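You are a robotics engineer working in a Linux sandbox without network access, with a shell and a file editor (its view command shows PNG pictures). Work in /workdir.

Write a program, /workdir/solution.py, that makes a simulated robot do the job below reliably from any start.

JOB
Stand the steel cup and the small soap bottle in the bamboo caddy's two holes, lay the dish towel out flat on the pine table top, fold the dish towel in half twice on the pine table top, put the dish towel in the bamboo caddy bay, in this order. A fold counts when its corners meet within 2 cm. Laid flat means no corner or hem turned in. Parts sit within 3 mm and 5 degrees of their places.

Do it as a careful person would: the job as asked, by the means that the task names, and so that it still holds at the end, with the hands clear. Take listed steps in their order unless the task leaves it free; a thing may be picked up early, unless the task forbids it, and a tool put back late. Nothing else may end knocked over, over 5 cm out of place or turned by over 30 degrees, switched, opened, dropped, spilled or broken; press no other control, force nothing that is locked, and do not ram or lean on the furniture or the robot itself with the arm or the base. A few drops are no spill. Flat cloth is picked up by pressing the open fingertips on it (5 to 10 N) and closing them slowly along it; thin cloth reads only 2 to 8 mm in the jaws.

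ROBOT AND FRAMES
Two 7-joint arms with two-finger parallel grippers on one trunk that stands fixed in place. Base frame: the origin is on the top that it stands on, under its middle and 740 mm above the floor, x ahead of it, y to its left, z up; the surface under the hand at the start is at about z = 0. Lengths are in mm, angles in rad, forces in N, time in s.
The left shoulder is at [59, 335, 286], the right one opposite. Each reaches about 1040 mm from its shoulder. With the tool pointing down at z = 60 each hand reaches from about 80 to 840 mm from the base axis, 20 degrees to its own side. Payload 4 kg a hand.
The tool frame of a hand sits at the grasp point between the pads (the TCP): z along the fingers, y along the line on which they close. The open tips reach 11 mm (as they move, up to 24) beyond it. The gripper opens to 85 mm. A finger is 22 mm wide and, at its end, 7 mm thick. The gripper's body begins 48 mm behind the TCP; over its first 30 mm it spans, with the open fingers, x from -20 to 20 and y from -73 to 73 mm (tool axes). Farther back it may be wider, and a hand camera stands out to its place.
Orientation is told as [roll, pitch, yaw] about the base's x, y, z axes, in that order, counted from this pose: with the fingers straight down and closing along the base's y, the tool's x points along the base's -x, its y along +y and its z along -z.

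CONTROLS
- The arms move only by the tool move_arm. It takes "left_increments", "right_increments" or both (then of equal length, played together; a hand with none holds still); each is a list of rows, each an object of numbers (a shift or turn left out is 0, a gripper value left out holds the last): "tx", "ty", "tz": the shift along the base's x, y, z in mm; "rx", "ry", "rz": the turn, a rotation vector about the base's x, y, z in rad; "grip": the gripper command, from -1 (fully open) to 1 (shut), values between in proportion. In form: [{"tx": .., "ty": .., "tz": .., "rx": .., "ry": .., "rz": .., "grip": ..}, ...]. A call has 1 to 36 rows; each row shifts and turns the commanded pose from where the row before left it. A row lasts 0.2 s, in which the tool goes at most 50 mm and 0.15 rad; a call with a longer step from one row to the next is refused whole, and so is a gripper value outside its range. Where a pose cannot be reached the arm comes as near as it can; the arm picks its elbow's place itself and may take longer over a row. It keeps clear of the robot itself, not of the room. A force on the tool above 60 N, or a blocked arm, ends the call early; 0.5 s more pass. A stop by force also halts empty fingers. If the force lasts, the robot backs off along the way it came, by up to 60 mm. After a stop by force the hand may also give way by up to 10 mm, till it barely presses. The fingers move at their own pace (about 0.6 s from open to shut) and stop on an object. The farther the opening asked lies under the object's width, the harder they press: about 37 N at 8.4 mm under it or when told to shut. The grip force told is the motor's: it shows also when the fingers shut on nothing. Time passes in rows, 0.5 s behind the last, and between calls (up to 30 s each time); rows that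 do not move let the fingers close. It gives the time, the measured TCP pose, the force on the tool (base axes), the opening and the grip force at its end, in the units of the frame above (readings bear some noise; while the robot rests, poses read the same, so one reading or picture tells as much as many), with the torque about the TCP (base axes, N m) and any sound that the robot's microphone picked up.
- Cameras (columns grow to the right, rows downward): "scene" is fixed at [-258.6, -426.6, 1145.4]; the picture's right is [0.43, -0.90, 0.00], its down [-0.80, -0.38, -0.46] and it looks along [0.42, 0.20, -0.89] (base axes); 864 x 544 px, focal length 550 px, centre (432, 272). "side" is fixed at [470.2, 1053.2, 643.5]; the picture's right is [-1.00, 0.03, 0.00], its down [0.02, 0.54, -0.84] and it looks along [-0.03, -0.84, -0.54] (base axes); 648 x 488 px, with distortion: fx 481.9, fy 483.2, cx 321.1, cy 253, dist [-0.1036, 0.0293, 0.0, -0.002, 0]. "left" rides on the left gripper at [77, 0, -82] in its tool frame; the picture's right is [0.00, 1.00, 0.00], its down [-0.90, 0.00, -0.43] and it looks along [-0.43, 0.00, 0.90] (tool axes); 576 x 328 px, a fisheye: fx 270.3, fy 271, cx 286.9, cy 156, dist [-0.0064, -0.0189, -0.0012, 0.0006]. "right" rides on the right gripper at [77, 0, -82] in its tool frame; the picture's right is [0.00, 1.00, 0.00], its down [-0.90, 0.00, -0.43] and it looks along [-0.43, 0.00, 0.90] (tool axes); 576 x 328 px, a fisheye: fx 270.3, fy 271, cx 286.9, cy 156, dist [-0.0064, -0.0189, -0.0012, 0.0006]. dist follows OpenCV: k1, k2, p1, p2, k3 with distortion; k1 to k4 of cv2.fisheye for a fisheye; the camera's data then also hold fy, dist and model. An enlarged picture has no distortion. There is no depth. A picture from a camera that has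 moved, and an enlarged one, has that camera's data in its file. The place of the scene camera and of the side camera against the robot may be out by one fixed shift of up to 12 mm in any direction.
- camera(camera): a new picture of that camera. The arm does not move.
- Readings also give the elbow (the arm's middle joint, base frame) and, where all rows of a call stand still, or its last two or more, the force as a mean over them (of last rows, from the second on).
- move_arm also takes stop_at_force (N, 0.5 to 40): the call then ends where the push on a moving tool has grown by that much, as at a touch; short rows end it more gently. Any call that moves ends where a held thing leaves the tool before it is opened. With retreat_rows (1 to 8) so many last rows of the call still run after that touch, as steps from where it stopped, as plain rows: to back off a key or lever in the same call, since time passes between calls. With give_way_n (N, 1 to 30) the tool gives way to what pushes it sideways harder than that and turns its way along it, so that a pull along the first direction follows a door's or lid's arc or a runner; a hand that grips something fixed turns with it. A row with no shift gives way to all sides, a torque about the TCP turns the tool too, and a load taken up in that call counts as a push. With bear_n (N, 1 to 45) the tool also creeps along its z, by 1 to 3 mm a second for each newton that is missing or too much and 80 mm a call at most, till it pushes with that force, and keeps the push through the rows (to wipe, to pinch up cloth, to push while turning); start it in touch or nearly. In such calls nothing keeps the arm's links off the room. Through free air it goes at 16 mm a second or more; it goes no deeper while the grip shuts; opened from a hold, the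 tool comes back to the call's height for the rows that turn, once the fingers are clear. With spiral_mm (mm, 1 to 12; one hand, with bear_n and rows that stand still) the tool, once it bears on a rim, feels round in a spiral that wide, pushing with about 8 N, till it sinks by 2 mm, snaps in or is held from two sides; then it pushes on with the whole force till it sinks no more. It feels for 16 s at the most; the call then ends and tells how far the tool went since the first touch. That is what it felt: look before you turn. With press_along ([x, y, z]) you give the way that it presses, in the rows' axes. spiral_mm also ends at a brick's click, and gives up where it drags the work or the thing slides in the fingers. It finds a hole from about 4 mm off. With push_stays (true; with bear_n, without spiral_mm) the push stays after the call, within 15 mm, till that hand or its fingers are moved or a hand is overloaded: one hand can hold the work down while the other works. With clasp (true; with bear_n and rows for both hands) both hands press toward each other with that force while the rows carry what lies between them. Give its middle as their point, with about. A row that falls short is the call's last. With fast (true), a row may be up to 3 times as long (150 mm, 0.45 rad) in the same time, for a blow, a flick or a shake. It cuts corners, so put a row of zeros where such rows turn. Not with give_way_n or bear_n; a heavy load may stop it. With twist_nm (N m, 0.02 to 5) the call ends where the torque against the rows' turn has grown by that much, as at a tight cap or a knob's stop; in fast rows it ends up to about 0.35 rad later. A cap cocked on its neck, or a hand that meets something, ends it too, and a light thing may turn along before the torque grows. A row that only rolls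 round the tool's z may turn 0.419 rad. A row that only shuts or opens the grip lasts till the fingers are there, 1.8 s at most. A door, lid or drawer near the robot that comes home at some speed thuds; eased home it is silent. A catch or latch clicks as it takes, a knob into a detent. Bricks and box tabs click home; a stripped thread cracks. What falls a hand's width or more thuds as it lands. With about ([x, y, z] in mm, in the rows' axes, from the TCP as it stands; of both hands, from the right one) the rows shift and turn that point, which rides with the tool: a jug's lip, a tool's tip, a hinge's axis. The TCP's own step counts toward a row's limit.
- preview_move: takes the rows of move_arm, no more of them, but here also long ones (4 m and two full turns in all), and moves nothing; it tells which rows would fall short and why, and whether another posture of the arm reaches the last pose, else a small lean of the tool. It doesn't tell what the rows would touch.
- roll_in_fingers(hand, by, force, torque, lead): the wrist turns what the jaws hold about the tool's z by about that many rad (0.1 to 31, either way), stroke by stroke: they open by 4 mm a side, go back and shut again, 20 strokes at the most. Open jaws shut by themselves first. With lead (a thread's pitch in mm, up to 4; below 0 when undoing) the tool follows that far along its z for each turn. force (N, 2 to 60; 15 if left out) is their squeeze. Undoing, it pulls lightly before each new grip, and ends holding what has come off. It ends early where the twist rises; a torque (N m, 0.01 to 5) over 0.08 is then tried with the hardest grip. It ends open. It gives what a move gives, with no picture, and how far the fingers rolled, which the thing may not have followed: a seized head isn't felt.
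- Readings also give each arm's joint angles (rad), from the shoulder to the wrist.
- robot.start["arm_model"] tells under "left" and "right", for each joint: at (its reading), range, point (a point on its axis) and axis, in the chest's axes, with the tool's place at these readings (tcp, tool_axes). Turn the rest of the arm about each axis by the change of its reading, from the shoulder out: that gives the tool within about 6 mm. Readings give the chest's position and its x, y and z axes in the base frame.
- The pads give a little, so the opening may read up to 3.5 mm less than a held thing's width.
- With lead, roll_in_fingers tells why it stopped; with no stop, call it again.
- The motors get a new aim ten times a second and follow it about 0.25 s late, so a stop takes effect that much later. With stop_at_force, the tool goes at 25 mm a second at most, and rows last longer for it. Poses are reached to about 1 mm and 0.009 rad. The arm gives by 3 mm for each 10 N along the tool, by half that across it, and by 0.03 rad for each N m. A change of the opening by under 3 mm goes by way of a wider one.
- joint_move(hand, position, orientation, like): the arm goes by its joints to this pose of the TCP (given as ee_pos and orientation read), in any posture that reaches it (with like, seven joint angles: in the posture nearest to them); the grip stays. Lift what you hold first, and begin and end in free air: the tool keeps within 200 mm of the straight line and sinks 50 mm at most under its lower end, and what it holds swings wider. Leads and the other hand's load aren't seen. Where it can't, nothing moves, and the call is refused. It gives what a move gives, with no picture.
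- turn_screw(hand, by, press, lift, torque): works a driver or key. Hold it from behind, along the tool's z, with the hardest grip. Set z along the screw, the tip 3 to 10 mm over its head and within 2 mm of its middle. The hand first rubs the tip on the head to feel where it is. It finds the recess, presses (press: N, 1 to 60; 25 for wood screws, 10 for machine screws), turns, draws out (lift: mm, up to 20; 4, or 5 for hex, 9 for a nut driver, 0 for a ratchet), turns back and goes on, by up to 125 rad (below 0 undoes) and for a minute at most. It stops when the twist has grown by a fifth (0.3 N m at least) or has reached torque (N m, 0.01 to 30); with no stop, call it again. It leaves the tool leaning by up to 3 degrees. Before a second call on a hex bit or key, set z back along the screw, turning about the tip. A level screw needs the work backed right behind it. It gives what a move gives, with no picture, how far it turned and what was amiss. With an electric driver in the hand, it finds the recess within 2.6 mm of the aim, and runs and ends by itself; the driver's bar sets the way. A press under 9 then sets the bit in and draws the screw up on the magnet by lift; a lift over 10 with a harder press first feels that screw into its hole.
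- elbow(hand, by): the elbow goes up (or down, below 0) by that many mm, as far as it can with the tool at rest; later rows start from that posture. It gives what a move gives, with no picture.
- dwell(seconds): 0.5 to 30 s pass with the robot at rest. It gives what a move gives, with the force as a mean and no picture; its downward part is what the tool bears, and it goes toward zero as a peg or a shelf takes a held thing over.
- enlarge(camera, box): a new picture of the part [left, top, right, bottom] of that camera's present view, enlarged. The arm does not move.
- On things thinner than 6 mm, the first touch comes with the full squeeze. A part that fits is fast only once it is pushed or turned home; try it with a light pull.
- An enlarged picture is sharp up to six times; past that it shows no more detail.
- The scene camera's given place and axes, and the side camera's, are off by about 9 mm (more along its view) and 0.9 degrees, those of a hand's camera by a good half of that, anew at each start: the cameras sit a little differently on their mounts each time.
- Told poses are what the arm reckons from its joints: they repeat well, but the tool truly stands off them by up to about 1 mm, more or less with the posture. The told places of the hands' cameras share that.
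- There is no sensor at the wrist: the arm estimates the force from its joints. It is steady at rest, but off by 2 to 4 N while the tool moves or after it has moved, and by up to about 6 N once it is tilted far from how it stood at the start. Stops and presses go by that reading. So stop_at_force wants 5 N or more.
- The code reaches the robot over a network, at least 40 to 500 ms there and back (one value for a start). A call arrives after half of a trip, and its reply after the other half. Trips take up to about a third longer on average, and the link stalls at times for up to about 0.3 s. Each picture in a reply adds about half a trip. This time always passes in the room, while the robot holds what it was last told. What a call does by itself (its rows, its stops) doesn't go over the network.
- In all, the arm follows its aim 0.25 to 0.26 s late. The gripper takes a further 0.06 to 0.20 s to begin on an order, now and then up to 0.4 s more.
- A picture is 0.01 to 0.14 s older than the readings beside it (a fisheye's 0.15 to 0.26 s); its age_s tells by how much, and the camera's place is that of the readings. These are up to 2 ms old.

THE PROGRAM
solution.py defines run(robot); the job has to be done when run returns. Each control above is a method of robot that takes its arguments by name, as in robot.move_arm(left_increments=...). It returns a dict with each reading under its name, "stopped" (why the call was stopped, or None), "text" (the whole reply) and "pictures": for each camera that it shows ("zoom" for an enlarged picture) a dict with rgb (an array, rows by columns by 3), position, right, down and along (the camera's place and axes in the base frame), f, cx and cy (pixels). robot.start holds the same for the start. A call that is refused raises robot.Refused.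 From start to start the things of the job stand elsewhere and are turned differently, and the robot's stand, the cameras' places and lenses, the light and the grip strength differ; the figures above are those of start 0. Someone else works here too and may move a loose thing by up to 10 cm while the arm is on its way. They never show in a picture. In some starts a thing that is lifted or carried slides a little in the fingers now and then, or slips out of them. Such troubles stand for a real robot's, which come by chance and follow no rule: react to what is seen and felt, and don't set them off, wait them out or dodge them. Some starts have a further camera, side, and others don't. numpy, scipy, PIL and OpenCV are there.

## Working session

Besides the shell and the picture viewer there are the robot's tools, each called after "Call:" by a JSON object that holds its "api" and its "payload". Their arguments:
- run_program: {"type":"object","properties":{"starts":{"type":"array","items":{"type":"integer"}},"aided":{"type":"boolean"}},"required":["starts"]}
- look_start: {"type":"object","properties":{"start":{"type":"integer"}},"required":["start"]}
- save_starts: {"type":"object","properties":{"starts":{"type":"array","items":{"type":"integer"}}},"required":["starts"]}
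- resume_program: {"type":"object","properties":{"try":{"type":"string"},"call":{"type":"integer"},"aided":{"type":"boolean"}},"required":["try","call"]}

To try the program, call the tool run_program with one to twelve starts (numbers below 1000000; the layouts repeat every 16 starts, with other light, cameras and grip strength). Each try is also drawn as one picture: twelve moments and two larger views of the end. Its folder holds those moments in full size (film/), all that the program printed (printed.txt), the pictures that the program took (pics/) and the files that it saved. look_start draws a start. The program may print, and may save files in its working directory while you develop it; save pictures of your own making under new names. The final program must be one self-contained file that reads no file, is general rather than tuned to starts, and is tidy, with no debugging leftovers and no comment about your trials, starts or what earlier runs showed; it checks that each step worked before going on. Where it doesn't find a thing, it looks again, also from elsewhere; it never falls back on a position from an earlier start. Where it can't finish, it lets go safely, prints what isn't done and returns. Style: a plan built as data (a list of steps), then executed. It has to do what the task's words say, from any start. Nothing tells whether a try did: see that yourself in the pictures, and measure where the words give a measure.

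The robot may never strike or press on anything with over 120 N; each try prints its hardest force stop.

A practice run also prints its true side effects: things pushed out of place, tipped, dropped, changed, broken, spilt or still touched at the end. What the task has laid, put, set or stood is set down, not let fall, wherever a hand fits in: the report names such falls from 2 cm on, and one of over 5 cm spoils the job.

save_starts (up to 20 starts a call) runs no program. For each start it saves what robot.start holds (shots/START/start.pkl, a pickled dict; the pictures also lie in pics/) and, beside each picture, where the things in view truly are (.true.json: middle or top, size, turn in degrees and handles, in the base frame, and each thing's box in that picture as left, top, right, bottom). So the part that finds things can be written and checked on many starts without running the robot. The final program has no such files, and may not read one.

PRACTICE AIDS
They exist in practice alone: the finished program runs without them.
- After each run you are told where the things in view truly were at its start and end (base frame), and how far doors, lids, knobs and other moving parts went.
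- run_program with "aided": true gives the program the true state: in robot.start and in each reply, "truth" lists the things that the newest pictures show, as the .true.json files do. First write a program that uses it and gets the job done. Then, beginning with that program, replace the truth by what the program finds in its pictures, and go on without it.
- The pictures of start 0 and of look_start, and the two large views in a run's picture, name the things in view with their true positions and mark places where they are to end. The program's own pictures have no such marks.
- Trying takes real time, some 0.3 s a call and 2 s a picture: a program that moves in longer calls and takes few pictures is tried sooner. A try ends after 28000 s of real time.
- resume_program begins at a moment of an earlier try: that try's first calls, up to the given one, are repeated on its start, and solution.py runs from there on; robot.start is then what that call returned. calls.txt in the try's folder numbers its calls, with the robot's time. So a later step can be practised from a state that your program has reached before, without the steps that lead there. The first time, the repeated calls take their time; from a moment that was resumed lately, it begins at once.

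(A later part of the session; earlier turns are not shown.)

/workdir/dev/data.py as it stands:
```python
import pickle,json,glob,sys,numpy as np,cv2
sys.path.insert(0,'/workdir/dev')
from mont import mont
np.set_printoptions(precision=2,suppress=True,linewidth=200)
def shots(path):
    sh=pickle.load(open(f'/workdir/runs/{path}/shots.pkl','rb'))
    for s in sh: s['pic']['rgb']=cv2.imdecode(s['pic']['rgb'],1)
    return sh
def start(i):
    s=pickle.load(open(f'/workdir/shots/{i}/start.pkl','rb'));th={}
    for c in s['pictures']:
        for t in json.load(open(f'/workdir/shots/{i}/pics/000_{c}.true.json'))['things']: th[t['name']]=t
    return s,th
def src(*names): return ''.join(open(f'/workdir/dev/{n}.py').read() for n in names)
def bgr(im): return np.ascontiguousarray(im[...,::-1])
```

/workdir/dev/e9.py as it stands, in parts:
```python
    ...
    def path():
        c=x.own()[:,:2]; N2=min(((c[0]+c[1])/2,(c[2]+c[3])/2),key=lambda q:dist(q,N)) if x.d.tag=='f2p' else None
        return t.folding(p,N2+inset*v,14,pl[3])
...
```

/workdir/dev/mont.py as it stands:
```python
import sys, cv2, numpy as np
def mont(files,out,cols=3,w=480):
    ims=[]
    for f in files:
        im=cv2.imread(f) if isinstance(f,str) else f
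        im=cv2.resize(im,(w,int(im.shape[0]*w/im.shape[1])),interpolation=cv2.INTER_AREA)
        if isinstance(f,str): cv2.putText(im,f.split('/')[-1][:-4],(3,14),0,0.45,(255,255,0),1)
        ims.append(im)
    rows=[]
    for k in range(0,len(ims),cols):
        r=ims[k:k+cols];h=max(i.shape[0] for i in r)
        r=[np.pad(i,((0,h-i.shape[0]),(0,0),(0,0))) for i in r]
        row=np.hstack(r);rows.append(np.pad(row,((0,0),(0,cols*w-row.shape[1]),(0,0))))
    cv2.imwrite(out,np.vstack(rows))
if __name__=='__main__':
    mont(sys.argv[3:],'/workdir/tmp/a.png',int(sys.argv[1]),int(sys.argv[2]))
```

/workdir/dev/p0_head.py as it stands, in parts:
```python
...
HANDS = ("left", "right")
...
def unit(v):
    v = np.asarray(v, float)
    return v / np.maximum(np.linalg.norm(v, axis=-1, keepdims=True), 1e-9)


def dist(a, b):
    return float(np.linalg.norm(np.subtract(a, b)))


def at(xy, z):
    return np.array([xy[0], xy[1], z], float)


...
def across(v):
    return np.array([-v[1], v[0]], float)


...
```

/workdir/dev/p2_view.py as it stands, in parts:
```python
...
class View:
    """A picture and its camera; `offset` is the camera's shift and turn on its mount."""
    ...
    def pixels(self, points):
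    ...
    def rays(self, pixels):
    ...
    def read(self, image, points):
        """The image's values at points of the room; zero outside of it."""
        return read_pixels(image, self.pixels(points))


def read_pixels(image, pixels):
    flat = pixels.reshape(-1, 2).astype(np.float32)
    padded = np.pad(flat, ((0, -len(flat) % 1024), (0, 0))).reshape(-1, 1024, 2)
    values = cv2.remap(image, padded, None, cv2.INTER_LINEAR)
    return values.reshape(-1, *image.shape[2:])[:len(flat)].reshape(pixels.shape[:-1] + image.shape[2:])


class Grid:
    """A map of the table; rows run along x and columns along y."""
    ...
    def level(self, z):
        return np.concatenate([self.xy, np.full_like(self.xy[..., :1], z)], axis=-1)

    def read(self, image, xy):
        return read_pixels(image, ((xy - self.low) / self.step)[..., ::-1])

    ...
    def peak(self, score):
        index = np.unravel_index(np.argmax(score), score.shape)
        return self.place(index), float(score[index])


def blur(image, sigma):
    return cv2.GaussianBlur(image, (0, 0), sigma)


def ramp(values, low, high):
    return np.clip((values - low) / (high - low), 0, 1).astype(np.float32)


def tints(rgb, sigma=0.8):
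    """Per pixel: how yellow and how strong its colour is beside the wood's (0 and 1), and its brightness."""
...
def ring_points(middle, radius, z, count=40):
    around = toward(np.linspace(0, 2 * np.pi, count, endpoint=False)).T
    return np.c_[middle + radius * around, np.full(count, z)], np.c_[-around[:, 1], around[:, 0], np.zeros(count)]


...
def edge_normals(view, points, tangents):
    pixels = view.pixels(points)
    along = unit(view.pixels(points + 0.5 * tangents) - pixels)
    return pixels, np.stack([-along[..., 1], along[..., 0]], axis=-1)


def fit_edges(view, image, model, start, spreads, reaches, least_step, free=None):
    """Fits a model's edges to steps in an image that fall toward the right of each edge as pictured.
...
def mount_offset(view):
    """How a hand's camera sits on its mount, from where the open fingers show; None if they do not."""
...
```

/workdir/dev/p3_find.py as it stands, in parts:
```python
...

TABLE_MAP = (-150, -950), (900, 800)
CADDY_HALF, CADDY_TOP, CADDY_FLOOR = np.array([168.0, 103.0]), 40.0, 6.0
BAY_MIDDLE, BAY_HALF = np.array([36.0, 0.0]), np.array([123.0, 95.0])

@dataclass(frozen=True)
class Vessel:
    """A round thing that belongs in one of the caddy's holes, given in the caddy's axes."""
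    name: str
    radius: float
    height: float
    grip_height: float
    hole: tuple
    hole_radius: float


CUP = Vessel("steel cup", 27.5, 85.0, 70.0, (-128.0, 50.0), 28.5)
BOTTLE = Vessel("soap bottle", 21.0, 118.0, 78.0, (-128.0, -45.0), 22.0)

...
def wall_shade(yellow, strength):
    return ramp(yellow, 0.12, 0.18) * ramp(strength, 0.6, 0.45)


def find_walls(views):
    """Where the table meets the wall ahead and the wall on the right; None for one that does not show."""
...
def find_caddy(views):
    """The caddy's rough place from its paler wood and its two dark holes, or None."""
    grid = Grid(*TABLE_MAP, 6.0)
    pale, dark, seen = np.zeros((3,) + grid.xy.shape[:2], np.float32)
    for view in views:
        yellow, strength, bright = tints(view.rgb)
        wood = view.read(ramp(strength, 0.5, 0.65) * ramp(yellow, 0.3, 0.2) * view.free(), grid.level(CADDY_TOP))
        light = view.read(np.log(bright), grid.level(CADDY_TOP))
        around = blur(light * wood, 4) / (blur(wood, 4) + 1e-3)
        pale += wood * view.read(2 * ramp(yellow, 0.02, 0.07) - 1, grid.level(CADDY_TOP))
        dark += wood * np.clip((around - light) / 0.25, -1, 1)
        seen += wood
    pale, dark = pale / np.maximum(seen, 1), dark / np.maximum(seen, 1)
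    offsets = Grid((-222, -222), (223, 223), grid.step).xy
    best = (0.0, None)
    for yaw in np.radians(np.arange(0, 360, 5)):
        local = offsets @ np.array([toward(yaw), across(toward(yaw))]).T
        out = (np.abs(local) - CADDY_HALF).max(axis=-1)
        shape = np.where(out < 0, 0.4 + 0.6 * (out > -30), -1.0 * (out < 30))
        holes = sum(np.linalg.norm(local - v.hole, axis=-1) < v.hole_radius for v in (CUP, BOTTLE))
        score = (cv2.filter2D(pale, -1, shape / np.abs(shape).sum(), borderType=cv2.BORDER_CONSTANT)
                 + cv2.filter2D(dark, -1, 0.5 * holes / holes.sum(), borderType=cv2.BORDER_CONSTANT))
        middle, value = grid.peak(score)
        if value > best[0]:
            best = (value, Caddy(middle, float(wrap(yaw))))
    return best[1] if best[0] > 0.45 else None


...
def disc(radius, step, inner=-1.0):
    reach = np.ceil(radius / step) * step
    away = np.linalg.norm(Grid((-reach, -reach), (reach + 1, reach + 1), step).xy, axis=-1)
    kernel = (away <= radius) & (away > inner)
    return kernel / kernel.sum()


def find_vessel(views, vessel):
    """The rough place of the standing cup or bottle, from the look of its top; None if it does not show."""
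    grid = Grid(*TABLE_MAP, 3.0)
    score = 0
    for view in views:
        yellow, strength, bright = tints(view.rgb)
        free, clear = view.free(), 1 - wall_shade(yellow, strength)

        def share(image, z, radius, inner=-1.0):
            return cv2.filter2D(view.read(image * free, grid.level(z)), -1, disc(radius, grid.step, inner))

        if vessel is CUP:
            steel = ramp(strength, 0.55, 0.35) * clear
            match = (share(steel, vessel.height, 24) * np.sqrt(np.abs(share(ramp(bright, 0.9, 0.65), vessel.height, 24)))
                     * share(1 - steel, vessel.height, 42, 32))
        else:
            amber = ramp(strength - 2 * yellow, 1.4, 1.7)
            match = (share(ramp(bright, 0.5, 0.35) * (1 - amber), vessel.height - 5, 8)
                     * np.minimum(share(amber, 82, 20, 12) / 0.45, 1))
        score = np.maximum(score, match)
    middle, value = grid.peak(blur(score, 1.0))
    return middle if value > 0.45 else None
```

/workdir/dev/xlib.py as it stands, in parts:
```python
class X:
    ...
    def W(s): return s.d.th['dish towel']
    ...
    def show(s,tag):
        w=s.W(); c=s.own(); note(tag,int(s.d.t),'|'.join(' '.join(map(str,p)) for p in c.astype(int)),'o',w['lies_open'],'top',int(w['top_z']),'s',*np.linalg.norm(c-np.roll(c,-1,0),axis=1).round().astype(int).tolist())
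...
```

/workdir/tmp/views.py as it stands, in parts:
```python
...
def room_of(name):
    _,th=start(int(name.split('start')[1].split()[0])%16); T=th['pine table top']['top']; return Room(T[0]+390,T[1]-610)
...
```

```bash
cd /workdir; python3 - <<'E'
import sys; sys.path.insert(0,'/workdir/dev')
from data import *
ims=[]
for r,tag,n in ((0,'hover',0),(0,'hover',1),(2,'hover',1),(4,'hover',0),(11,'hover',0),(9,'hover',1),(14,'hover',1),(12,'hover',0),(0,'over',0),(0,'over',1),(0,'done',0),(0,'done',1)):
    sh=[s for s in shots(f'012_start{r}') if s['tag']==tag]
    ims.append(bgr(sh[n]['pic']['rgb']))
mont(ims,'tmp/a.png',4,420)
E
```

```text
(no output)
```

View /workdir/tmp/a.png

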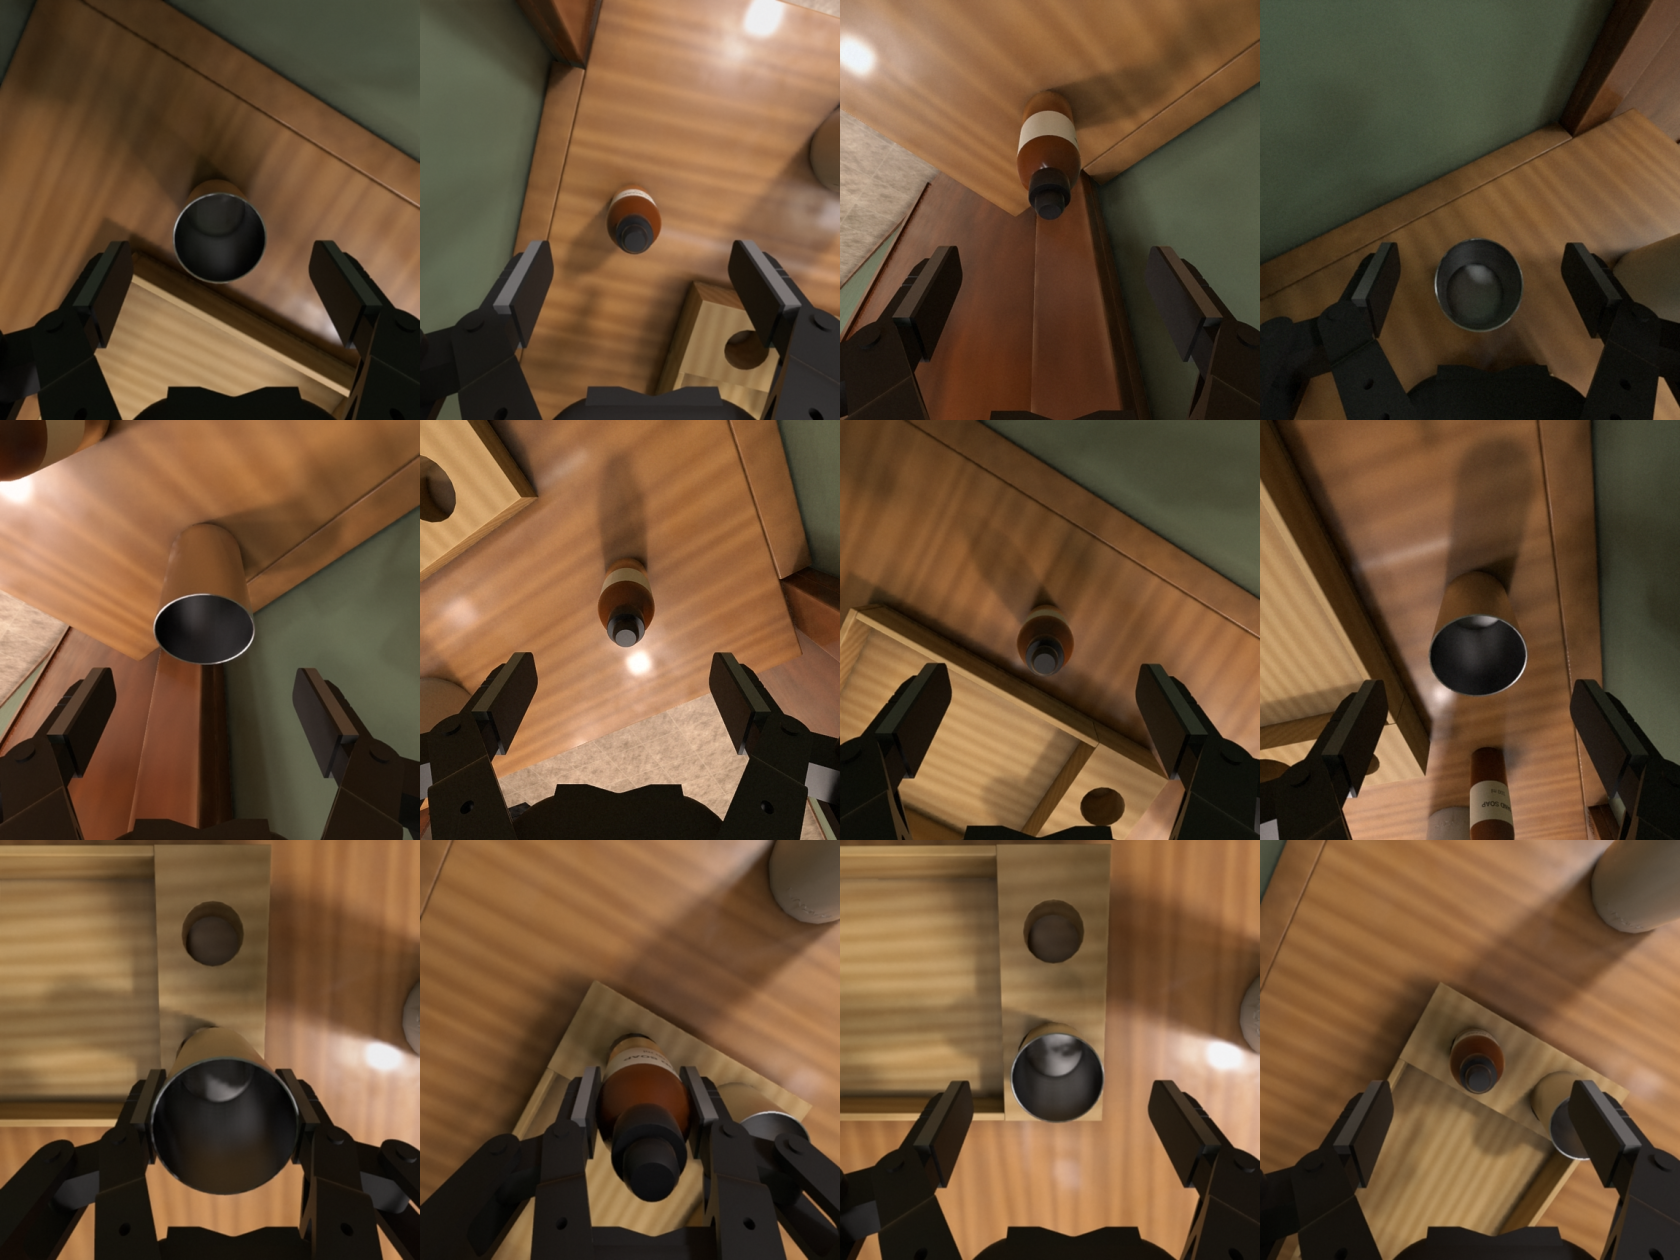

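```bash
cd /workdir; cat > tmp/b1.py <<'E'
exec(open('/workdir/tmp/views.py').read())
ims=[]
for r,tag,n in ((2,'hover',1),(2,'down',1),(12,'hover',1),(9,'down',1)):
    S=shots(f'012_start{r}'); s=[s for s in S if s['tag']==tag][n]; off=mount_offset(View([s for s in S if s['tag']=='hover'][0]['pic'],gap=85.2)); v=View(s['pic'],off,85)
    c=np.array([t for t in s['truth'] if 'bottle' in t['name']][0]['centre'][:2]); side=across(unit(c-v.position[:2]))
    # vertical plane through the axis
    a,z=np.meshgrid(np.arange(-35,35,.2),np.arange(130,-10,-.2)); P=np.concatenate([c+a[...,None]*side,z[...,None]],-1)
    im=np.clip(bgr(v.read(v.rgb,P))*1.6,0,255).astype(np.uint8)
    for R,Z in ((21,0),(21,20),(21,55),(21,80),(12.5,90),(12.5,105),(7.5,118)):
        px=v.pixels(ring_points(c,R,Z,60)[0]); ray=v.rays(px); n=across(side); t=((c-v.position[:2])@n)/(ray[:,:2]@n); Q=v.position+ray*t[:,None]
        for q in Q: cv2.circle(im,(int(((q[:2]-c)@side+35)*5),int((130-q[2])*5)),1,(0,255,0),-1)
    ims.append(im)
cv2.imwrite('tmp/a.png',np.hstack(ims))
E
python3 tmp/b1.py
```

```text
(no output)
```

View /workdir/tmp/a.png

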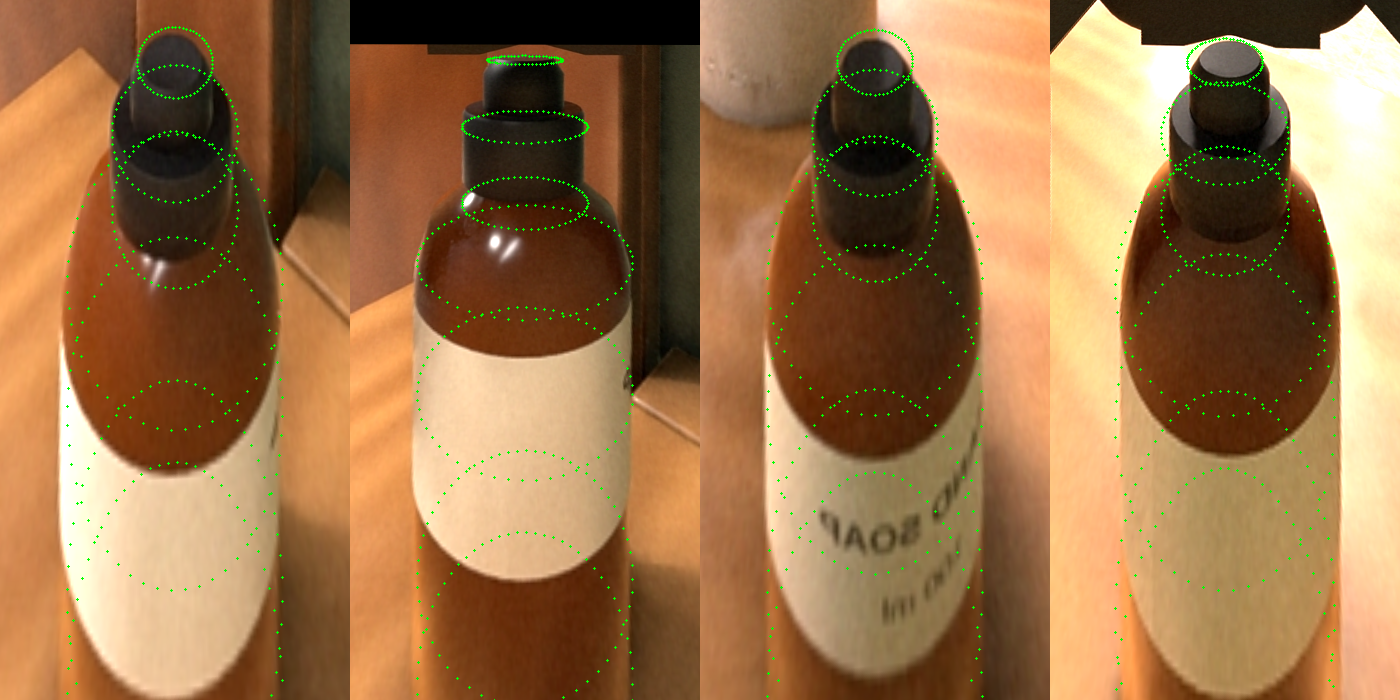

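```bash
cd /workdir; python3 - <<'E'
p='dev/p3_find.py'; s=open(p).read()
s=s.replace('''    """A round thing that belongs in one of the caddy's holes, given in the caddy's axes."""''','''    """A round thing, the rings (radius, height) round its grey top, and its hole in the caddy's axes."""''')
s=s.replace("""    grip_height: float
    hole: tuple""","""    grip_height: float
    rings: tuple
    hole: tuple""")
s=s.replace("""70.0, (-128.0, 50.0), 28.5)""","""70.0, ((27.5, 85.0),), (-128.0, 50.0), 28.5)""").replace("""78.0, (-128.0, -45.0), 22.0)""","""76.0, ((12.0, 94.5), (12.0, 107.0), (8.0, 116.5)), (-128.0, -45.0), 22.0)""")
a=s.index('def find_vessel')
s=s[:a]+'''def top_outline(view, vessel, place, foot):
    """The outline of a standing vessel's grey top as a camera sees it, with the grey on its right."""
    points = np.concatenate([ring_points(place, radius, foot + z, 60)[0] for radius, z in vessel.rings])
    pixels = view.pixels(points)
    hull = cv2.convexHull(pixels.astype(np.float32), returnPoints=False)[:, 0]
    hull = np.r_[hull, hull[0]]
    along = np.r_[0, np.cumsum(np.linalg.norm(np.diff(pixels[hull], axis=0), axis=1))]
    marks = np.linspace(0, along[-1], 48, endpoint=False)
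    points = np.stack([np.interp(marks, along, axis) for axis in points[hull].T], axis=1)
    return points, unit(np.roll(points, -1, axis=0) - np.roll(points, 1, axis=0))


def fit_vessel(view, vessel, rough, foot=0.0, reach=24):
    """The exact place of a vessel that stands near the rough one; None if it does not show there."""
    rgb = blur(view.rgb, 0.7)
    colour, free = (rgb[..., 0] - rgb[..., 2]) / (rgb[..., 0] + 12), view.free()
    points, tangents = top_outline(view, vessel, rough, foot)
    shifts = Grid((-reach, -reach), (reach + 1, reach + 1), 1.0).level(0).reshape(-1, 3)
    pixels, normals = edge_normals(view, points + shifts[:, None], tangents)
    inner, outer = (read_pixels(colour, pixels + side * normals) for side in (3, -3))
    score = (np.clip(outer - inner, 0, 0.3) * ramp(inner, 0.55, 0.35) * read_pixels(free, pixels)).mean(axis=1)
    if score.max() < 0.1:
        return None
    place = rough + shifts[np.argmax(score), :2]
    points, tangents = top_outline(view, vessel, place, foot)
    shift, share = fit_edges(view, colour, lambda f: (points + at(f, 0), tangents), np.zeros(2),
                             np.array([10, 10]), (3, 2), 0.06, free)
    note("fit", vessel.name, round(score.max(), 2), round(share, 2))
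    return place + shift if share > 0.5 else None


def find_vessel(view, vessel, room):
    """Where the cup or the bottle stands on the table; None if it does not show."""
    grid = Grid((room.back - TABLE_SIZE[0], room.right), (room.back, room.right + TABLE_SIZE[1]), 3.0)
    yellow, strength, bright = tints(view.rgb)
    free = view.free()

    def share(image, z, radius, inner=-1.0):
        return cv2.filter2D(view.read(image * free, grid.level(z)), -1, disc(radius, grid.step, inner))

    if vessel is CUP:
        steel = ramp(strength, 0.55, 0.35) * (1 - wall_shade(yellow, strength))
        score = (share(steel, vessel.height, 24) * np.sqrt(np.abs(share(ramp(bright, 0.9, 0.65), vessel.height, 24)))
                 * share(1 - steel, vessel.height, 42, 32))
    else:
        amber = ramp(strength - 2 * yellow, 1.4, 1.7)
        score = (share(ramp(bright, 0.5, 0.35) * (1 - amber), vessel.height - 5, 8)
                 * np.minimum(share(amber, 82, 20, 12) / 0.45, 1))
    score = blur(score, 1.0)
    for _ in range(3):
        rough, value = grid.peak(score)
        place = fit_vessel(view, vessel, rough, reach=14) if value > 0.25 else None
        if place is not None:
            return place
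        score[np.linalg.norm(grid.xy - rough, axis=-1) < 30] = 0
    return None
'''
s=s.replace("TABLE_MAP = (-150, -950), (900, 800)\n","TABLE_MAP, TABLE_SIZE = ((-150, -950), (900, 800)), (793.0, 1211.0)\n")
open(p,'w').write(s)
E
cat > tmp/b2.py <<'E'
exec(open('/workdir/tmp/views.py').read())
last=[]
def note(*a): last[:]=a[2:]
N={CUP:'steel brush cup',BOTTLE:'small soap bottle'}
rng=np.random.default_rng(0)
for r in sorted(glob.glob('runs/012_*')+glob.glob('runs/004_*')):
    S=[s for s in shots(r[5:]) if s['cam']=='right' and s['kind']=='enlarge']; offs=[o for o in (mount_offset(View(s['pic'],gap=85.2)) for s in S[:3]) if o is not None]; off=np.median(offs,0); room=room_of(r); out=[]; k=0
    for s in S:
        v=View(s['pic'],off,s['state']['right_finger_gap']); T={t['name']:np.array(t['centre'][:2]) for t in s['truth'] if 'centre' in t}
        if s['tag'] in('hover','done'):
            ve=min(N,key=lambda x:dist(T.get(N[x],[9e3,0]),s['state']['right_ee_pos'][:2])); last[:]=[]; p=fit_vessel(v,ve,T[N[ve]]+rng.normal(size=2)*8,6*(s['tag']=='done'))
            out.append(f"{s['tag'][0]}{ve.name[6]}:{None if p is None else np.round(p-T[N[ve]],1)}{last}")
        elif s['tag'][:4] in('surv','hole'):
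            for ve in N:
                last[:]=[]; p=find_vessel(v,ve,room); t=T.get(N[ve]); px=None if t is None else v.pixels(at(t,ve.height)); vis=t is not None and read_pixels(v.free(),px[None])[0]>0.9
                if p is not None: out.append(f"S{ve.name[6]}:{'FALSE'+str(p.round()) if t is None or dist(p,t)>15 else round(dist(p,t),1)}{last}")
                elif vis: out.append(f"S{ve.name[6]}:MISS{px.round()}{last}")
    print(r[5:],len(offs),*out)
E
python3 tmp/b2.py | sed 's/np.float32//g; s/np.float64//g'
```

```text
004_start0 3 Sc:7.5[(0.3), (0.77)]
004_start1 3 So:1.9[(0.2), (0.62)] Sc:1.5[(0.3), (0.62)] So:1.1[(0.25), (0.62)]
004_start11 3
004_start12 3 Sc:2.0[(0.3), (0.77)] Sc:0.8[(0.3), (0.83)]
004_start13 3
004_start14 3 So:1.3[(0.23), (0.56)] So:1.3[(0.21), (0.6)]
004_start15 3 So:1.9[(0.29), (0.77)] So:2.6[(0.26), (0.56)]
004_start18 3 Sc:1.2[(0.3), (0.89)] Sc:1.5[(0.3), (1.0)]
004_start2 3 Sc:1.7[(0.3), (0.9)] Sc:1.4[(0.3), (1.0)]
004_start4 1 So:2.6[(0.14), (0.62)] So:2.7[(0.27), (0.67)]
004_start7 3 So:2.7[(0.29), (0.67)]
004_start9 3
012_start0 3 So:0.9[(0.26), (0.73)] hc:[ 1.1 -2.5][(0.29), (0.77)] dc:[ 1.1 -0.2][(0.25), (0.88)] ho:[ 0.4 -2.3][(0.26), (0.75)] do:None[(0.2), (0.48)]
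012_start1 3 Sc:1.1[(0.3), (0.81)] hc:[ 0.1 -0.7][(0.3), (1.0)] dc:[0.2 0.4][(0.29), (0.81)] ho:None[(0.17), (0.5)] do:None[(0.16), (0.4)]
012_start11 3 Sc:1.9[(0.3), (0.88)] So:1.1[(0.24), (0.77)] hc:[0.3 1.2][(0.27), (0.75)]
012_start12 3 Sc:2.4[(0.3), (0.79)] So:2.2[(0.28), (0.96)] hc:[0.5 0.2][(0.27), (0.88)] dc:[0.2 0.9][(0.2), (0.69)] ho:None[(0.1), (0.35)] do:None[(0.12), (0.23)]
012_start13 3 Sc:0.6[(0.3), (0.77)] Sc:1.1[(0.24), (0.87)] So:1.4[(0.24), (0.9)] Sc:0.7[(0.3), (0.81)] hc:[-0.1 -0.1][(0.27), (0.96)] dc:[-0.5  0. ][(0.27), (0.88)] ho:None[(0.14), (0.31)] do:None[(0.14), (0.33)]
012_start14 3 Sc:1.2[(0.22), (0.97)] So:1.1[(0.27), (0.58)] Sc:0.8[(0.29), (0.94)] So:0.7[(0.11), (0.88)] hc:[-0.1  0.4][(0.28), (0.96)] dc:[-0.2 -0.2][(0.22), (0.71)] ho:[-0.1 -0.1][(0.22), (0.56)] do:None[(0.17), (0.46)]
012_start15 3 Sc:MISS[559.   2.][] Sc:0.4[(0.3), (0.9)] hc:[ 0.4 -0.2][(0.3), (0.81)] dc:[ 0.2 -0.1][(0.29), (0.73)] ho:None[(0.21), (0.5)] do:[0.4 0.1][(0.22), (0.79)]
012_start2 3 Sc:4.1[(0.3), (0.92)] So:2.6[(0.23), (0.9)] hc:[0.3 0.3][(0.3), (1.0)] dc:[-0.1  0.3][(0.29), (0.94)] ho:[0.3 1.6][(0.19), (0.56)] do:None[(0.17), (0.38)]
012_start4 3 Sc:0.5[(0.17), (0.85)] Sc:0.4[(0.29), (0.96)] hc:[ 0.2 -0.1][(0.3), (0.93)]
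012_start5 3 So:2.3[(0.29), (0.73)] hc:[ 1.2 -0.2][(0.29), (1.0)] dc:[0.3 0.4][(0.3), (0.94)] ho:None[(0.16), (0.33)] do:None[(0.17), (0.5)]
012_start7 3 So:1.4[(0.3), (0.85)] Sc:2.0[(0.3), (0.79)] hc:[-0.1 -0.1][(0.25), (0.82)]
012_start9 3 Sc:3.4[(0.3), (0.73)] So:2.5[(0.18), (0.69)] hc:[-1.1 -0.2][(0.28), (1.0)] dc:[-0.6  0.2][(0.29), (0.9)] ho:None[(0.15), (0.38)] do:None[(0.15), (0.33)]
```

```bash
cd /workdir; python3 - <<'E'
p='dev/p3_find.py'; s=open(p).read()
a=s.index('    rgb = blur(view.rgb, 0.7)\n    colour'); b=s.index('def find_vessel')
s=s[:a]+'''    rgb = blur(view.rgb, 0.7)
    colour = np.log(rgb[..., 0] + 4) - np.log(rgb[..., 2] + 4)
    points, tangents = top_outline(view, vessel, rough, foot)
    shifts = Grid((-reach, -reach), (reach + 1, reach + 1), 0.75).level(0).reshape(-1, 3)
    pixels, normals = edge_normals(view, points + shifts[:, None], tangents)
    inner, outer = (read_pixels(colour, pixels + side * normals) for side in (3, -3))
    score = (ramp(outer - inner, 0.05, 0.5) * ramp(inner, 0.9, 0.55) * read_pixels(view.free(), pixels)).mean(axis=1)
    near = np.linalg.norm(shifts - shifts[np.argmax(score)], axis=1) < 3
    note("fit", vessel.name, round(score.max(), 2), round(score[np.linalg.norm(shifts - shifts[np.argmax(score)], axis=1) >10].max(), 2))
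    return rough + np.average(shifts[near, :2], axis=0, weights=score[near] ** 12) if score.max() > 0.45 else None


'''+s[b:]
open(p,'w').write(s)
E
python3 tmp/b2.py | sed 's/np.float32//g; s/np.float64//g; s/[()]//g'
```

```text
004_start0 3 Sc:6.5[1.0, 0.23]
004_start1 3 So:1.2[0.64, 0.23] Sc:2.0[1.0, 0.25] So:1.0[0.82, 0.35]
004_start11 3
004_start12 3 Sc:1.7[1.0, 0.25] Sc:1.2[1.0, 0.25]
004_start13 3
004_start14 3 So:1.1[0.75, 0.21] So:1.0[0.71, 0.37]
004_start15 3 So:0.4[0.97, 0.27] So:1.7[0.89, 0.41]
004_start18 3 Sc:1.3[1.0, 0.25] Sc:1.7[1.0, 0.25]
004_start2 3 Sc:1.8[1.0, 0.25] Sc:1.3[1.0, 0.25]
004_start4 1 So:1.3[0.46, 0.23] So:1.2[0.93, 0.31]
004_start7 3 So:1.7[0.99, 0.28]
004_start9 3
012_start0 3 So:2.7[0.89, 0.35] hc:[ 1.1 -2.4][0.91, 0.14] dc:[ 1.1 -0. ][0.73, 0.13] ho:[ 0.7 -1.9][0.84, 0.35] do:[2.6 0.4][0.65, 0.21]
012_start1 3 Sc:1.0[1.0, 0.24] hc:[ 0.2 -0.8][0.93, 0.09] dc:[0.1 0.1][0.95, 0.12] ho:[1.3 0.6][0.58, 0.24] do:[ 1.9 -0.1][0.53, 0.34]
012_start11 3 Sc:1.8[1.0, 0.21] So:1.8[0.82, 0.3] hc:[0.2 1. ][0.83, 0.2]
012_start12 3 Sc:2.0[1.0, 0.24] So:2.6[0.98, 0.26] hc:[ 0.6 -0.1][0.84, 0.22] dc:[0.2 0.7][0.57, 0.09] ho:None[0.31, 0.21] do:None[0.39, 0.28]
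012_start13 3 Sc:0.3[1.0, 0.22] Sc:1.4[0.81, 0.24] So:0.4[0.81, 0.27] Sc:0.7[0.98, 0.21] hc:[-0.1 -0.3][0.83, 0.1] dc:[-0.5 -0.2][0.93, 0.14] ho:[-6.3  3.2][0.45, 0.24] do:[-6.3  3.9][0.46, 0.31]
012_start14 3 Sc:1.1[0.71, 0.22] So:0.4[0.93, 0.24] Sc:0.8[0.98, 0.2] hc:[-0.2  0.3][0.9, 0.11] dc:[-0.2 -0.1][0.61, 0.11] ho:[-0.8  1.7][0.78, 0.24] do:[1.6 3.2][0.57, 0.24]
012_start15 3 Sc:MISS[559.   2.][] Sc:0.3[1.0, 0.19] hc:[ 0.1 -0.3][0.99, 0.12] dc:[ 0.3 -0.2][0.88, 0.12] ho:[-0.1  1.3][0.69, 0.23] do:[0.8 1.6][0.7, 0.26]
012_start2 3 Sc:5.2[1.0, 0.31] So:4.2[0.76, 0.34] hc:[0.4 0.2][0.98, 0.11] dc:[-0.2 -0.1][0.96, 0.14] ho:[0.2 1.4][0.66, 0.33] do:[ 0.2 -0.3][0.53, 0.45]
012_start4 3 Sc:1.8[0.6, 0.17] Sc:0.8[0.92, 0.22] hc:[ 0.1 -0.1][0.99, 0.12]
012_start5 3 So:2.1[0.99, 0.38] hc:[ 1.3 -0.5][0.92, 0.12] dc:[-0.   0.1][0.97, 0.12] ho:[-4.   2.4][0.51, 0.3] do:[ 1.4 -0.2][0.5, 0.3]
012_start7 3 So:1.1[0.99, 0.24] Sc:2.9[0.96, 0.22] hc:[-0.2 -0.3][0.78, 0.1]
012_start9 3 Sc:3.5[1.0, 0.21] So:6.7[0.59, 0.27] hc:[-1.2 -0.3][0.88, 0.13] dc:[-0.7 -0.3][0.96, 0.13] ho:[-5.6  2.1][0.48, 0.24] do:[-5.8  2.1][0.49, 0.2]
```

```bash
cd /workdir; cat > tmp/b3.py <<'E'
exec(open('/workdir/tmp/views.py').read())
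ims=[]
for r in (12,13,9,5):
    S=shots(f'012_start{r}'); s=[s for s in S if s['tag']=='hover'][1]; off=mount_offset(View([s for s in S if s['tag']=='hover'][0]['pic'],gap=85.2)); v=View(s['pic'],off,85)
    c=np.array([t for t in s['truth'] if 'bottle' in t['name']][0]['centre'][:2]); u=v.pixels(at(c,90)).astype(int); rgb=blur(v.rgb,.7)
    col=np.log(rgb[...,0]+4)-np.log(rgb[...,2]+4); g=np.log(rgb[...,1]+8)
    for im,rings in ((bgr(rgb)*1.5,()),(np.dstack([col*150]*3),BOTTLE.rings),(np.dstack([(g-2.8)*100]*3),((21,73),(21,80),(17,89),(12,107),(8,116.5)))):
        im=cv2.resize(np.clip(im,0,255).astype(np.uint8)[u[1]-80:u[1]+80,u[0]-80:u[0]+80],None,fx=2.5,fy=2.5)
        if rings:
            for p in v.pixels(top_outline(v,Vessel('',0,0,0,rings,0,0),c,0)[0]): cv2.circle(im,tuple(((p-u+80.5)*2.5).astype(int).tolist()),1,(0,255,0),-1)
        ims.append(im)
cv2.imwrite('tmp/a.png',np.hstack([np.vstack(ims[k:k+3]) for k in range(0,12,3)]))
E
python3 tmp/b3.py
```

```text
(no output)
```

View /workdir/tmp/a.png

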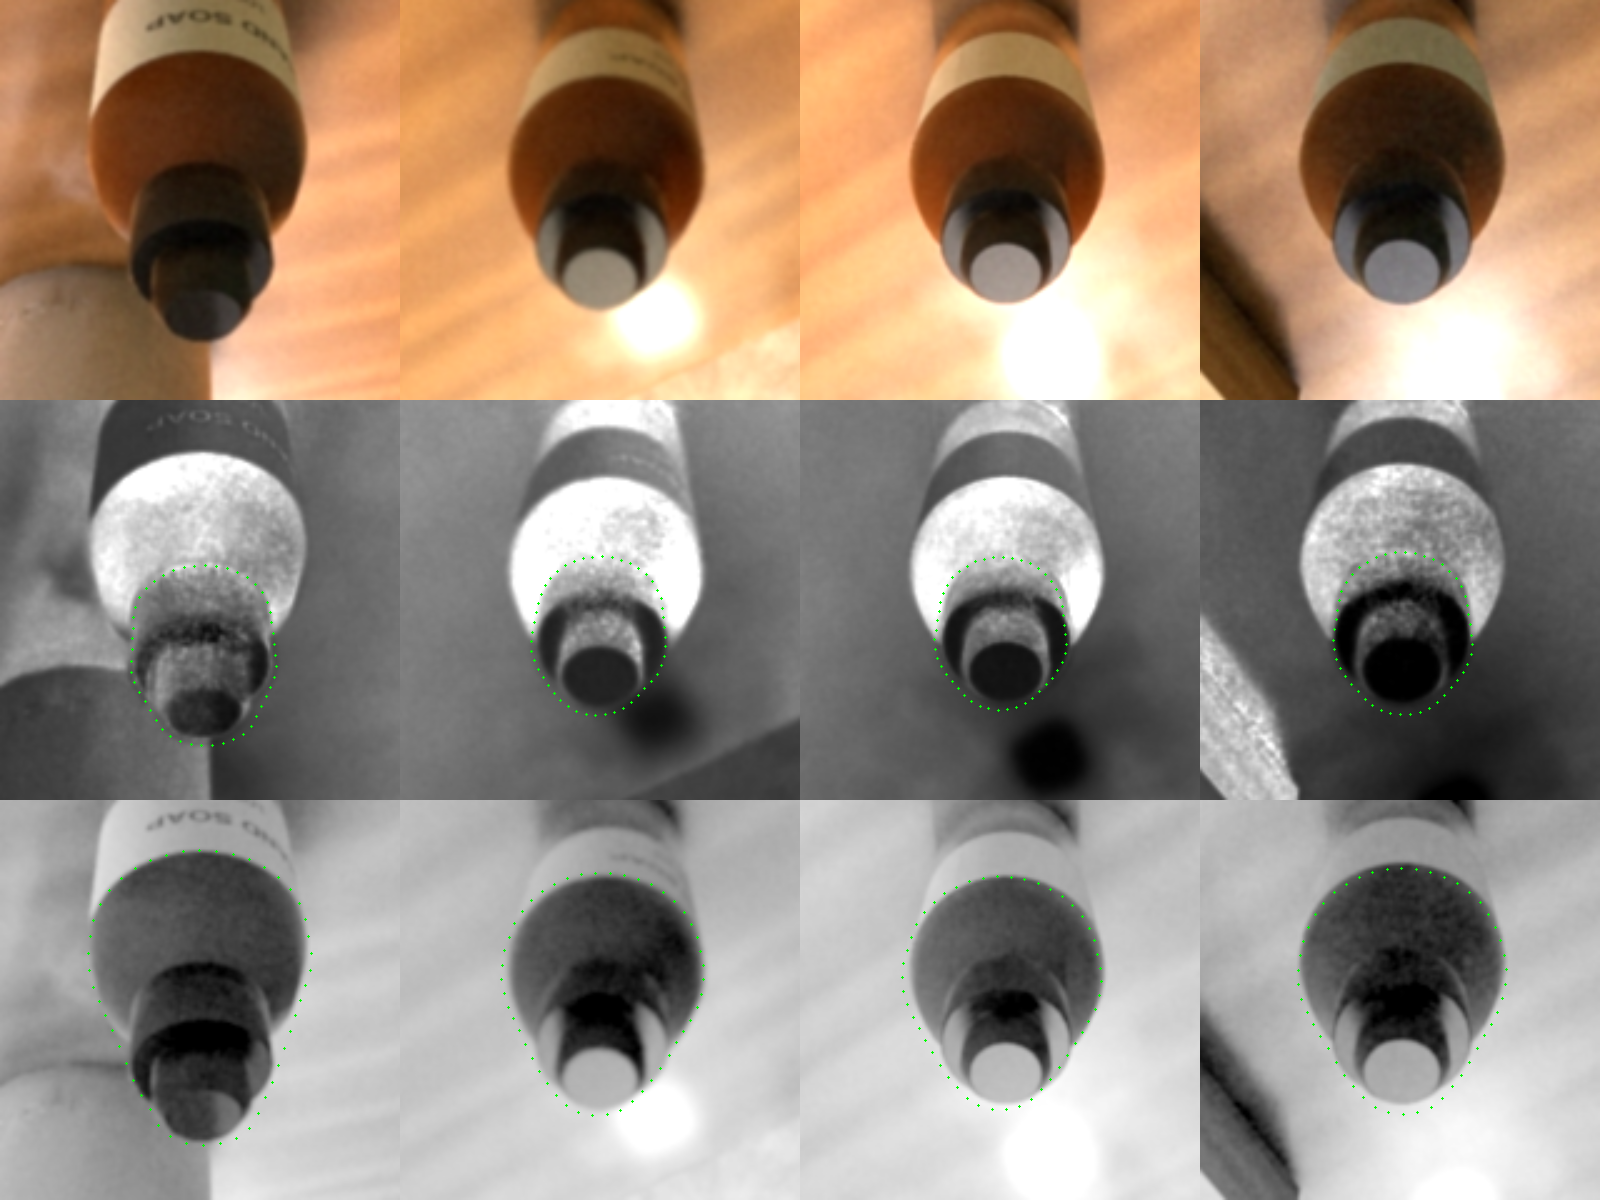

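```bash
cd /workdir; python3 - <<'E'
p='dev/p3_find.py'; s=open(p).read()
s=s.replace('''    """A round thing, the rings (radius, height) round its grey top, and its hole in the caddy's axes."""''','''    """A round thing with a hole of its own, given in the caddy's axes.

    `rings` (radius, height) enclose its top, which looks dark in the mix of colours `shade`.
    """''')
s=s.replace("""    rings: tuple
    hole: tuple
    hole_radius: float""","""    hole: tuple
    hole_radius: float
    rings: tuple
    shade: tuple""")
a=s.index('CUP = '); b=s.index('@dataclass\nclass Caddy')
s=s[:a]+'''CUP = Vessel("steel cup", 27.5, 85.0, 70.0, (-128.0, 50.0), 28.5, ((27.5, 85.0),), (1.0, 0.0, -1.0))
BOTTLE = Vessel("soap bottle", 21.0, 118.0, 76.0, (-128.0, -45.0), 22.0,
                ((21.0, 73.0), (21.0, 80.0), (16.5, 89.0), (11.5, 107.0), (7.0, 116.5)), (0.0, 0.6, 0.4))


'''+s[b:]
s=s.replace("vessel's grey top as a camera sees it, with the grey on its right","vessel's top as a camera sees it, with the top on its right")
s=s.replace("""    rgb = blur(view.rgb, 0.7)
    colour = np.log(rgb[..., 0] + 4) - np.log(rgb[..., 2] + 4)
""","""    shade = np.log(blur(view.rgb, 0.7) + 4) @ np.float32(vessel.shade)
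""").replace("read_pixels(colour,","read_pixels(shade,").replace("ramp(outer - inner, 0.05, 0.5) * ramp(inner, 0.9, 0.55) *","ramp(outer - inner, 0.05, 0.55) *")
open(p,'w').write(s)
E
python3 tmp/b2.py | sed 's/np.float32//g; s/np.float64//g; s/[()]//g'
```

```text
004_start0 3 Sc:6.5[1.0, 0.22]
004_start1 3 So:1.9[0.99, 0.37] Sc:2.0[1.0, 0.25] So:1.5[0.99, 0.3]
004_start11 3
004_start12 3 Sc:1.3[1.0, 0.23] Sc:0.8[1.0, 0.24]
004_start13 3
004_start14 3 So:1.2[1.0, 0.33] So:1.7[0.99, 0.33]
004_start15 3 So:0.8[1.0, 0.32] So:1.6[0.97, 0.34]
004_start18 3 Sc:1.4[1.0, 0.24] Sc:1.7[1.0, 0.23]
004_start2 3 Sc:1.6[1.0, 0.23] Sc:1.1[1.0, 0.23]
004_start4 1 So:0.8[0.63, 0.33] So:0.6[0.92, 0.33]
004_start7 3 So:1.3[0.99, 0.28]
004_start9 3
012_start0 3 So:2.4[1.0, 0.36] hc:[ 1.1 -2.4][0.88, 0.19] dc:[ 1.1 -0.1][0.68, 0.12] ho:[ 0.6 -1.7][1.0, 0.27] do:[ 1.3 -0.2][0.92, 0.38]
012_start1 3 Sc:0.8[1.0, 0.26] hc:[ 0.2 -0.9][0.9, 0.1] dc:[0.1 0.1][0.92, 0.12] ho:[-0.  -0.1][1.0, 0.28] do:[ 0.5 -0.4][0.98, 0.62]
012_start11 3 So:FALSE[ 101. -603.][0.47, 0.36] Sc:1.7[1.0, 0.23] So:1.4[0.98, 0.36] hc:[0.2 1.1][0.82, 0.22]
012_start12 3 So:2.5[0.5, 0.3] Sc:2.2[1.0, 0.24] So:2.2[0.94, 0.37] hc:[ 0.6 -0.1][0.83, 0.24] dc:[0.3 0.7][0.54, 0.09] ho:[0.2 0.2][0.9, 0.4] do:[-0.  -0.1][0.8, 0.58]
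012_start13 3 Sc:0.6[1.0, 0.23] Sc:1.5[0.8, 0.26] So:0.9[1.0, 0.35] Sc:0.7[0.98, 0.23] hc:[-0.1 -0.4][0.8, 0.11] dc:[-0.6 -0.2][0.88, 0.13] ho:[-0.8 -0.5][0.95, 0.42] do:[-0.5  0.1][0.95, 0.61]
012_start14 3 Sc:1.1[0.71, 0.22] So:1.0[0.98, 0.26] Sc:0.7[0.96, 0.19] So:1.6[0.73, 0.35] hc:[-0.2  0.3][0.87, 0.11] dc:[-0.2 -0.2][0.58, 0.11] ho:[ 0.4 -0.8][0.81, 0.41] do:[0.5 0.6][0.99, 0.47]
012_start15 3 Sc:MISS[559.   2.][] Sc:0.3[0.99, 0.19] So:FALSE[  76. -609.][0.54, 0.44] hc:[ 0.1 -0.3][0.97, 0.12] dc:[ 0.3 -0.1][0.85, 0.11] ho:[0.4 0.4][1.0, 0.4] do:[0.7 1.1][0.95, 0.48]
012_start2 3 Sc:4.9[1.0, 0.33] So:3.6[0.99, 0.42] hc:[0.4 0.2][0.95, 0.12] dc:[-0.2 -0.1][0.94, 0.15] ho:[-0.6  0.3][0.72, 0.32] do:[-0.3 -0.1][0.97, 0.58]
012_start4 3 Sc:1.7[0.59, 0.19] Sc:0.7[0.89, 0.2] So:FALSE[  24. -512.][0.53, 0.48] hc:[ 0.1 -0.1][0.98, 0.12]
012_start5 3 So:FALSE[  74. -709.][0.53, 0.44] hc:[ 1.4 -0.5][0.9, 0.14] dc:[-0.   0.1][0.92, 0.12] ho:[ 0.8 -0.5][0.96, 0.4] do:[ 0.1 -0.1][0.89, 0.59]
012_start7 3 So:1.3[1.0, 0.33] Sc:2.9[0.94, 0.21] hc:[-0.2 -0.3][0.75, 0.1]
012_start9 3 Sc:3.2[1.0, 0.2] So:FALSE[  21. -761.][0.51, 0.42] hc:[-1.2 -0.3][0.84, 0.15] dc:[-0.7 -0.3][0.91, 0.14] ho:[-0.6 -1. ][0.98, 0.41] do:[-0.5 -1.2][0.96, 0.65]
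```

```bash
cd /workdir; cat > tmp/f2.py <<'E'
exec(open('/workdir/tmp/views.py').read())
for i in range(20):
    s,th=start(i); T=np.array(th['pine table top']['top'])[:2]
    V={c:View(p,gap=85 if c in HANDS else None) for c,p in s['pictures'].items() if c!='side'}
    f=lambda w:[None if a is None else round(a-b) for a,b in zip(w,T+[398,-621])]
    out=[f(find_walls([(V[h],1) for h in HANDS])),f(find_walls([(V[h],4) for h in HANDS]+[(V['scene'],1)]))]
    if os.path.exists(f'runs/012_start{i}'):
        S=shots(f'012_start{i}'); off=mount_offset(View(S[0]['pic'],gap=85.2)); W=[View(x['pic'],off,85) for x in S[:3]]
        for n in (1,2,3):
            c=find_caddy(W[:n]); out.append((f(find_walls([(v,8) for v in W[:n]]+[(V[h],4) for h in HANDS]+[(V['scene'],1)])),c and (np.round(c.middle-T-[60,-320]).tolist(),round(c.yaw,1))))
    print(i,*out)
E
python3 tmp/f2.py
```

```text
0 [0, 8] [0, 8] ([0, 8], ([0.0, -5.0], 0.0)) ([0, 0], ([0.0, -5.0], 0.0)) ([0, 0], ([0.0, 1.0], 0.0))
1 [8, -4] [8, -4] ([4, -4], ([0.0, -1.0], 0.0)) ([4, -4], ([0.0, -1.0], 0.0)) ([4, -4], ([0.0, -1.0], 0.0))
2 [-12, -12] [-12, -12] ([-4, -12], ([0.0, -1.0], 0.0)) ([-4, -8], ([0.0, -1.0], 0.0)) ([-4, -8], ([0.0, -1.0], 0.0))
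3 [0, -4] [0, -4]
4 [-10, 20] [-10, 20] ([-10, 20], ([2.0, -3.0], 0.0)) ([-10, -4], ([-4.0, -3.0], 0.0)) ([-10, -4], ([-4.0, -3.0], 0.0))
5 [0, 0] [0, 0] ([0, 0], ([-6.0, -1.0], 0.0)) ([0, 0], ([-6.0, -1.0], 0.0)) ([0, 0], ([-6.0, -1.0], 0.0))
6 [8, 0] [8, 0]
7 [0, 0] [0, 0] ([0, -4], ([4.0, -11.0], -0.1)) ([0, -4], ([4.0, -11.0], -0.1)) ([0, -4], ([-2.0, 1.0], 0.0))
8 [0, 0] [0, 0]
9 [6, -6] [6, -6] ([6, -6], ([-4.0, -5.0], 0.0)) ([6, -6], ([-4.0, -5.0], 0.0)) ([6, -6], ([-4.0, -5.0], 0.0))
10 [0, 0] [0, 0]
11 [6, -10] [10, -10] ([10, -2], ([-4.0, 1.0], 0.0)) ([10, -2], ([-4.0, 1.0], 0.0)) ([10, -2], ([-4.0, 1.0], 0.0))
12 [0, -4] [20, -4] ([20, -4], ([0.0, 3.0], 0.0)) ([20, 0], ([0.0, 3.0], 0.0)) ([20, 0], ([0.0, 3.0], 0.0))
13 [6, -10] [6, -10] ([6, -6], ([-4.0, 1.0], 0.0)) ([6, -2], ([-4.0, 1.0], 0.0)) ([6, -2], ([-4.0, 1.0], 0.0))
14 [-4, -10] [0, -10] ([0, -2], ([0.0, -1.0], 0.0)) ([0, -2], ([0.0, -1.0], 0.0)) ([0, -2], ([0.0, -1.0], 0.0))
15 [0, 4] [0, 4] ([0, 4], ([0.0, 1.0], 0.0)) ([0, 0], ([0.0, 1.0], 0.0)) ([0, 0], ([0.0, 1.0], 0.0))
16 [12, -4] [12, -4]
17 [0, -8] [0, -12]
18 [8, -20] [8, -24]
19 [-4, 0] [-4, 0]
```

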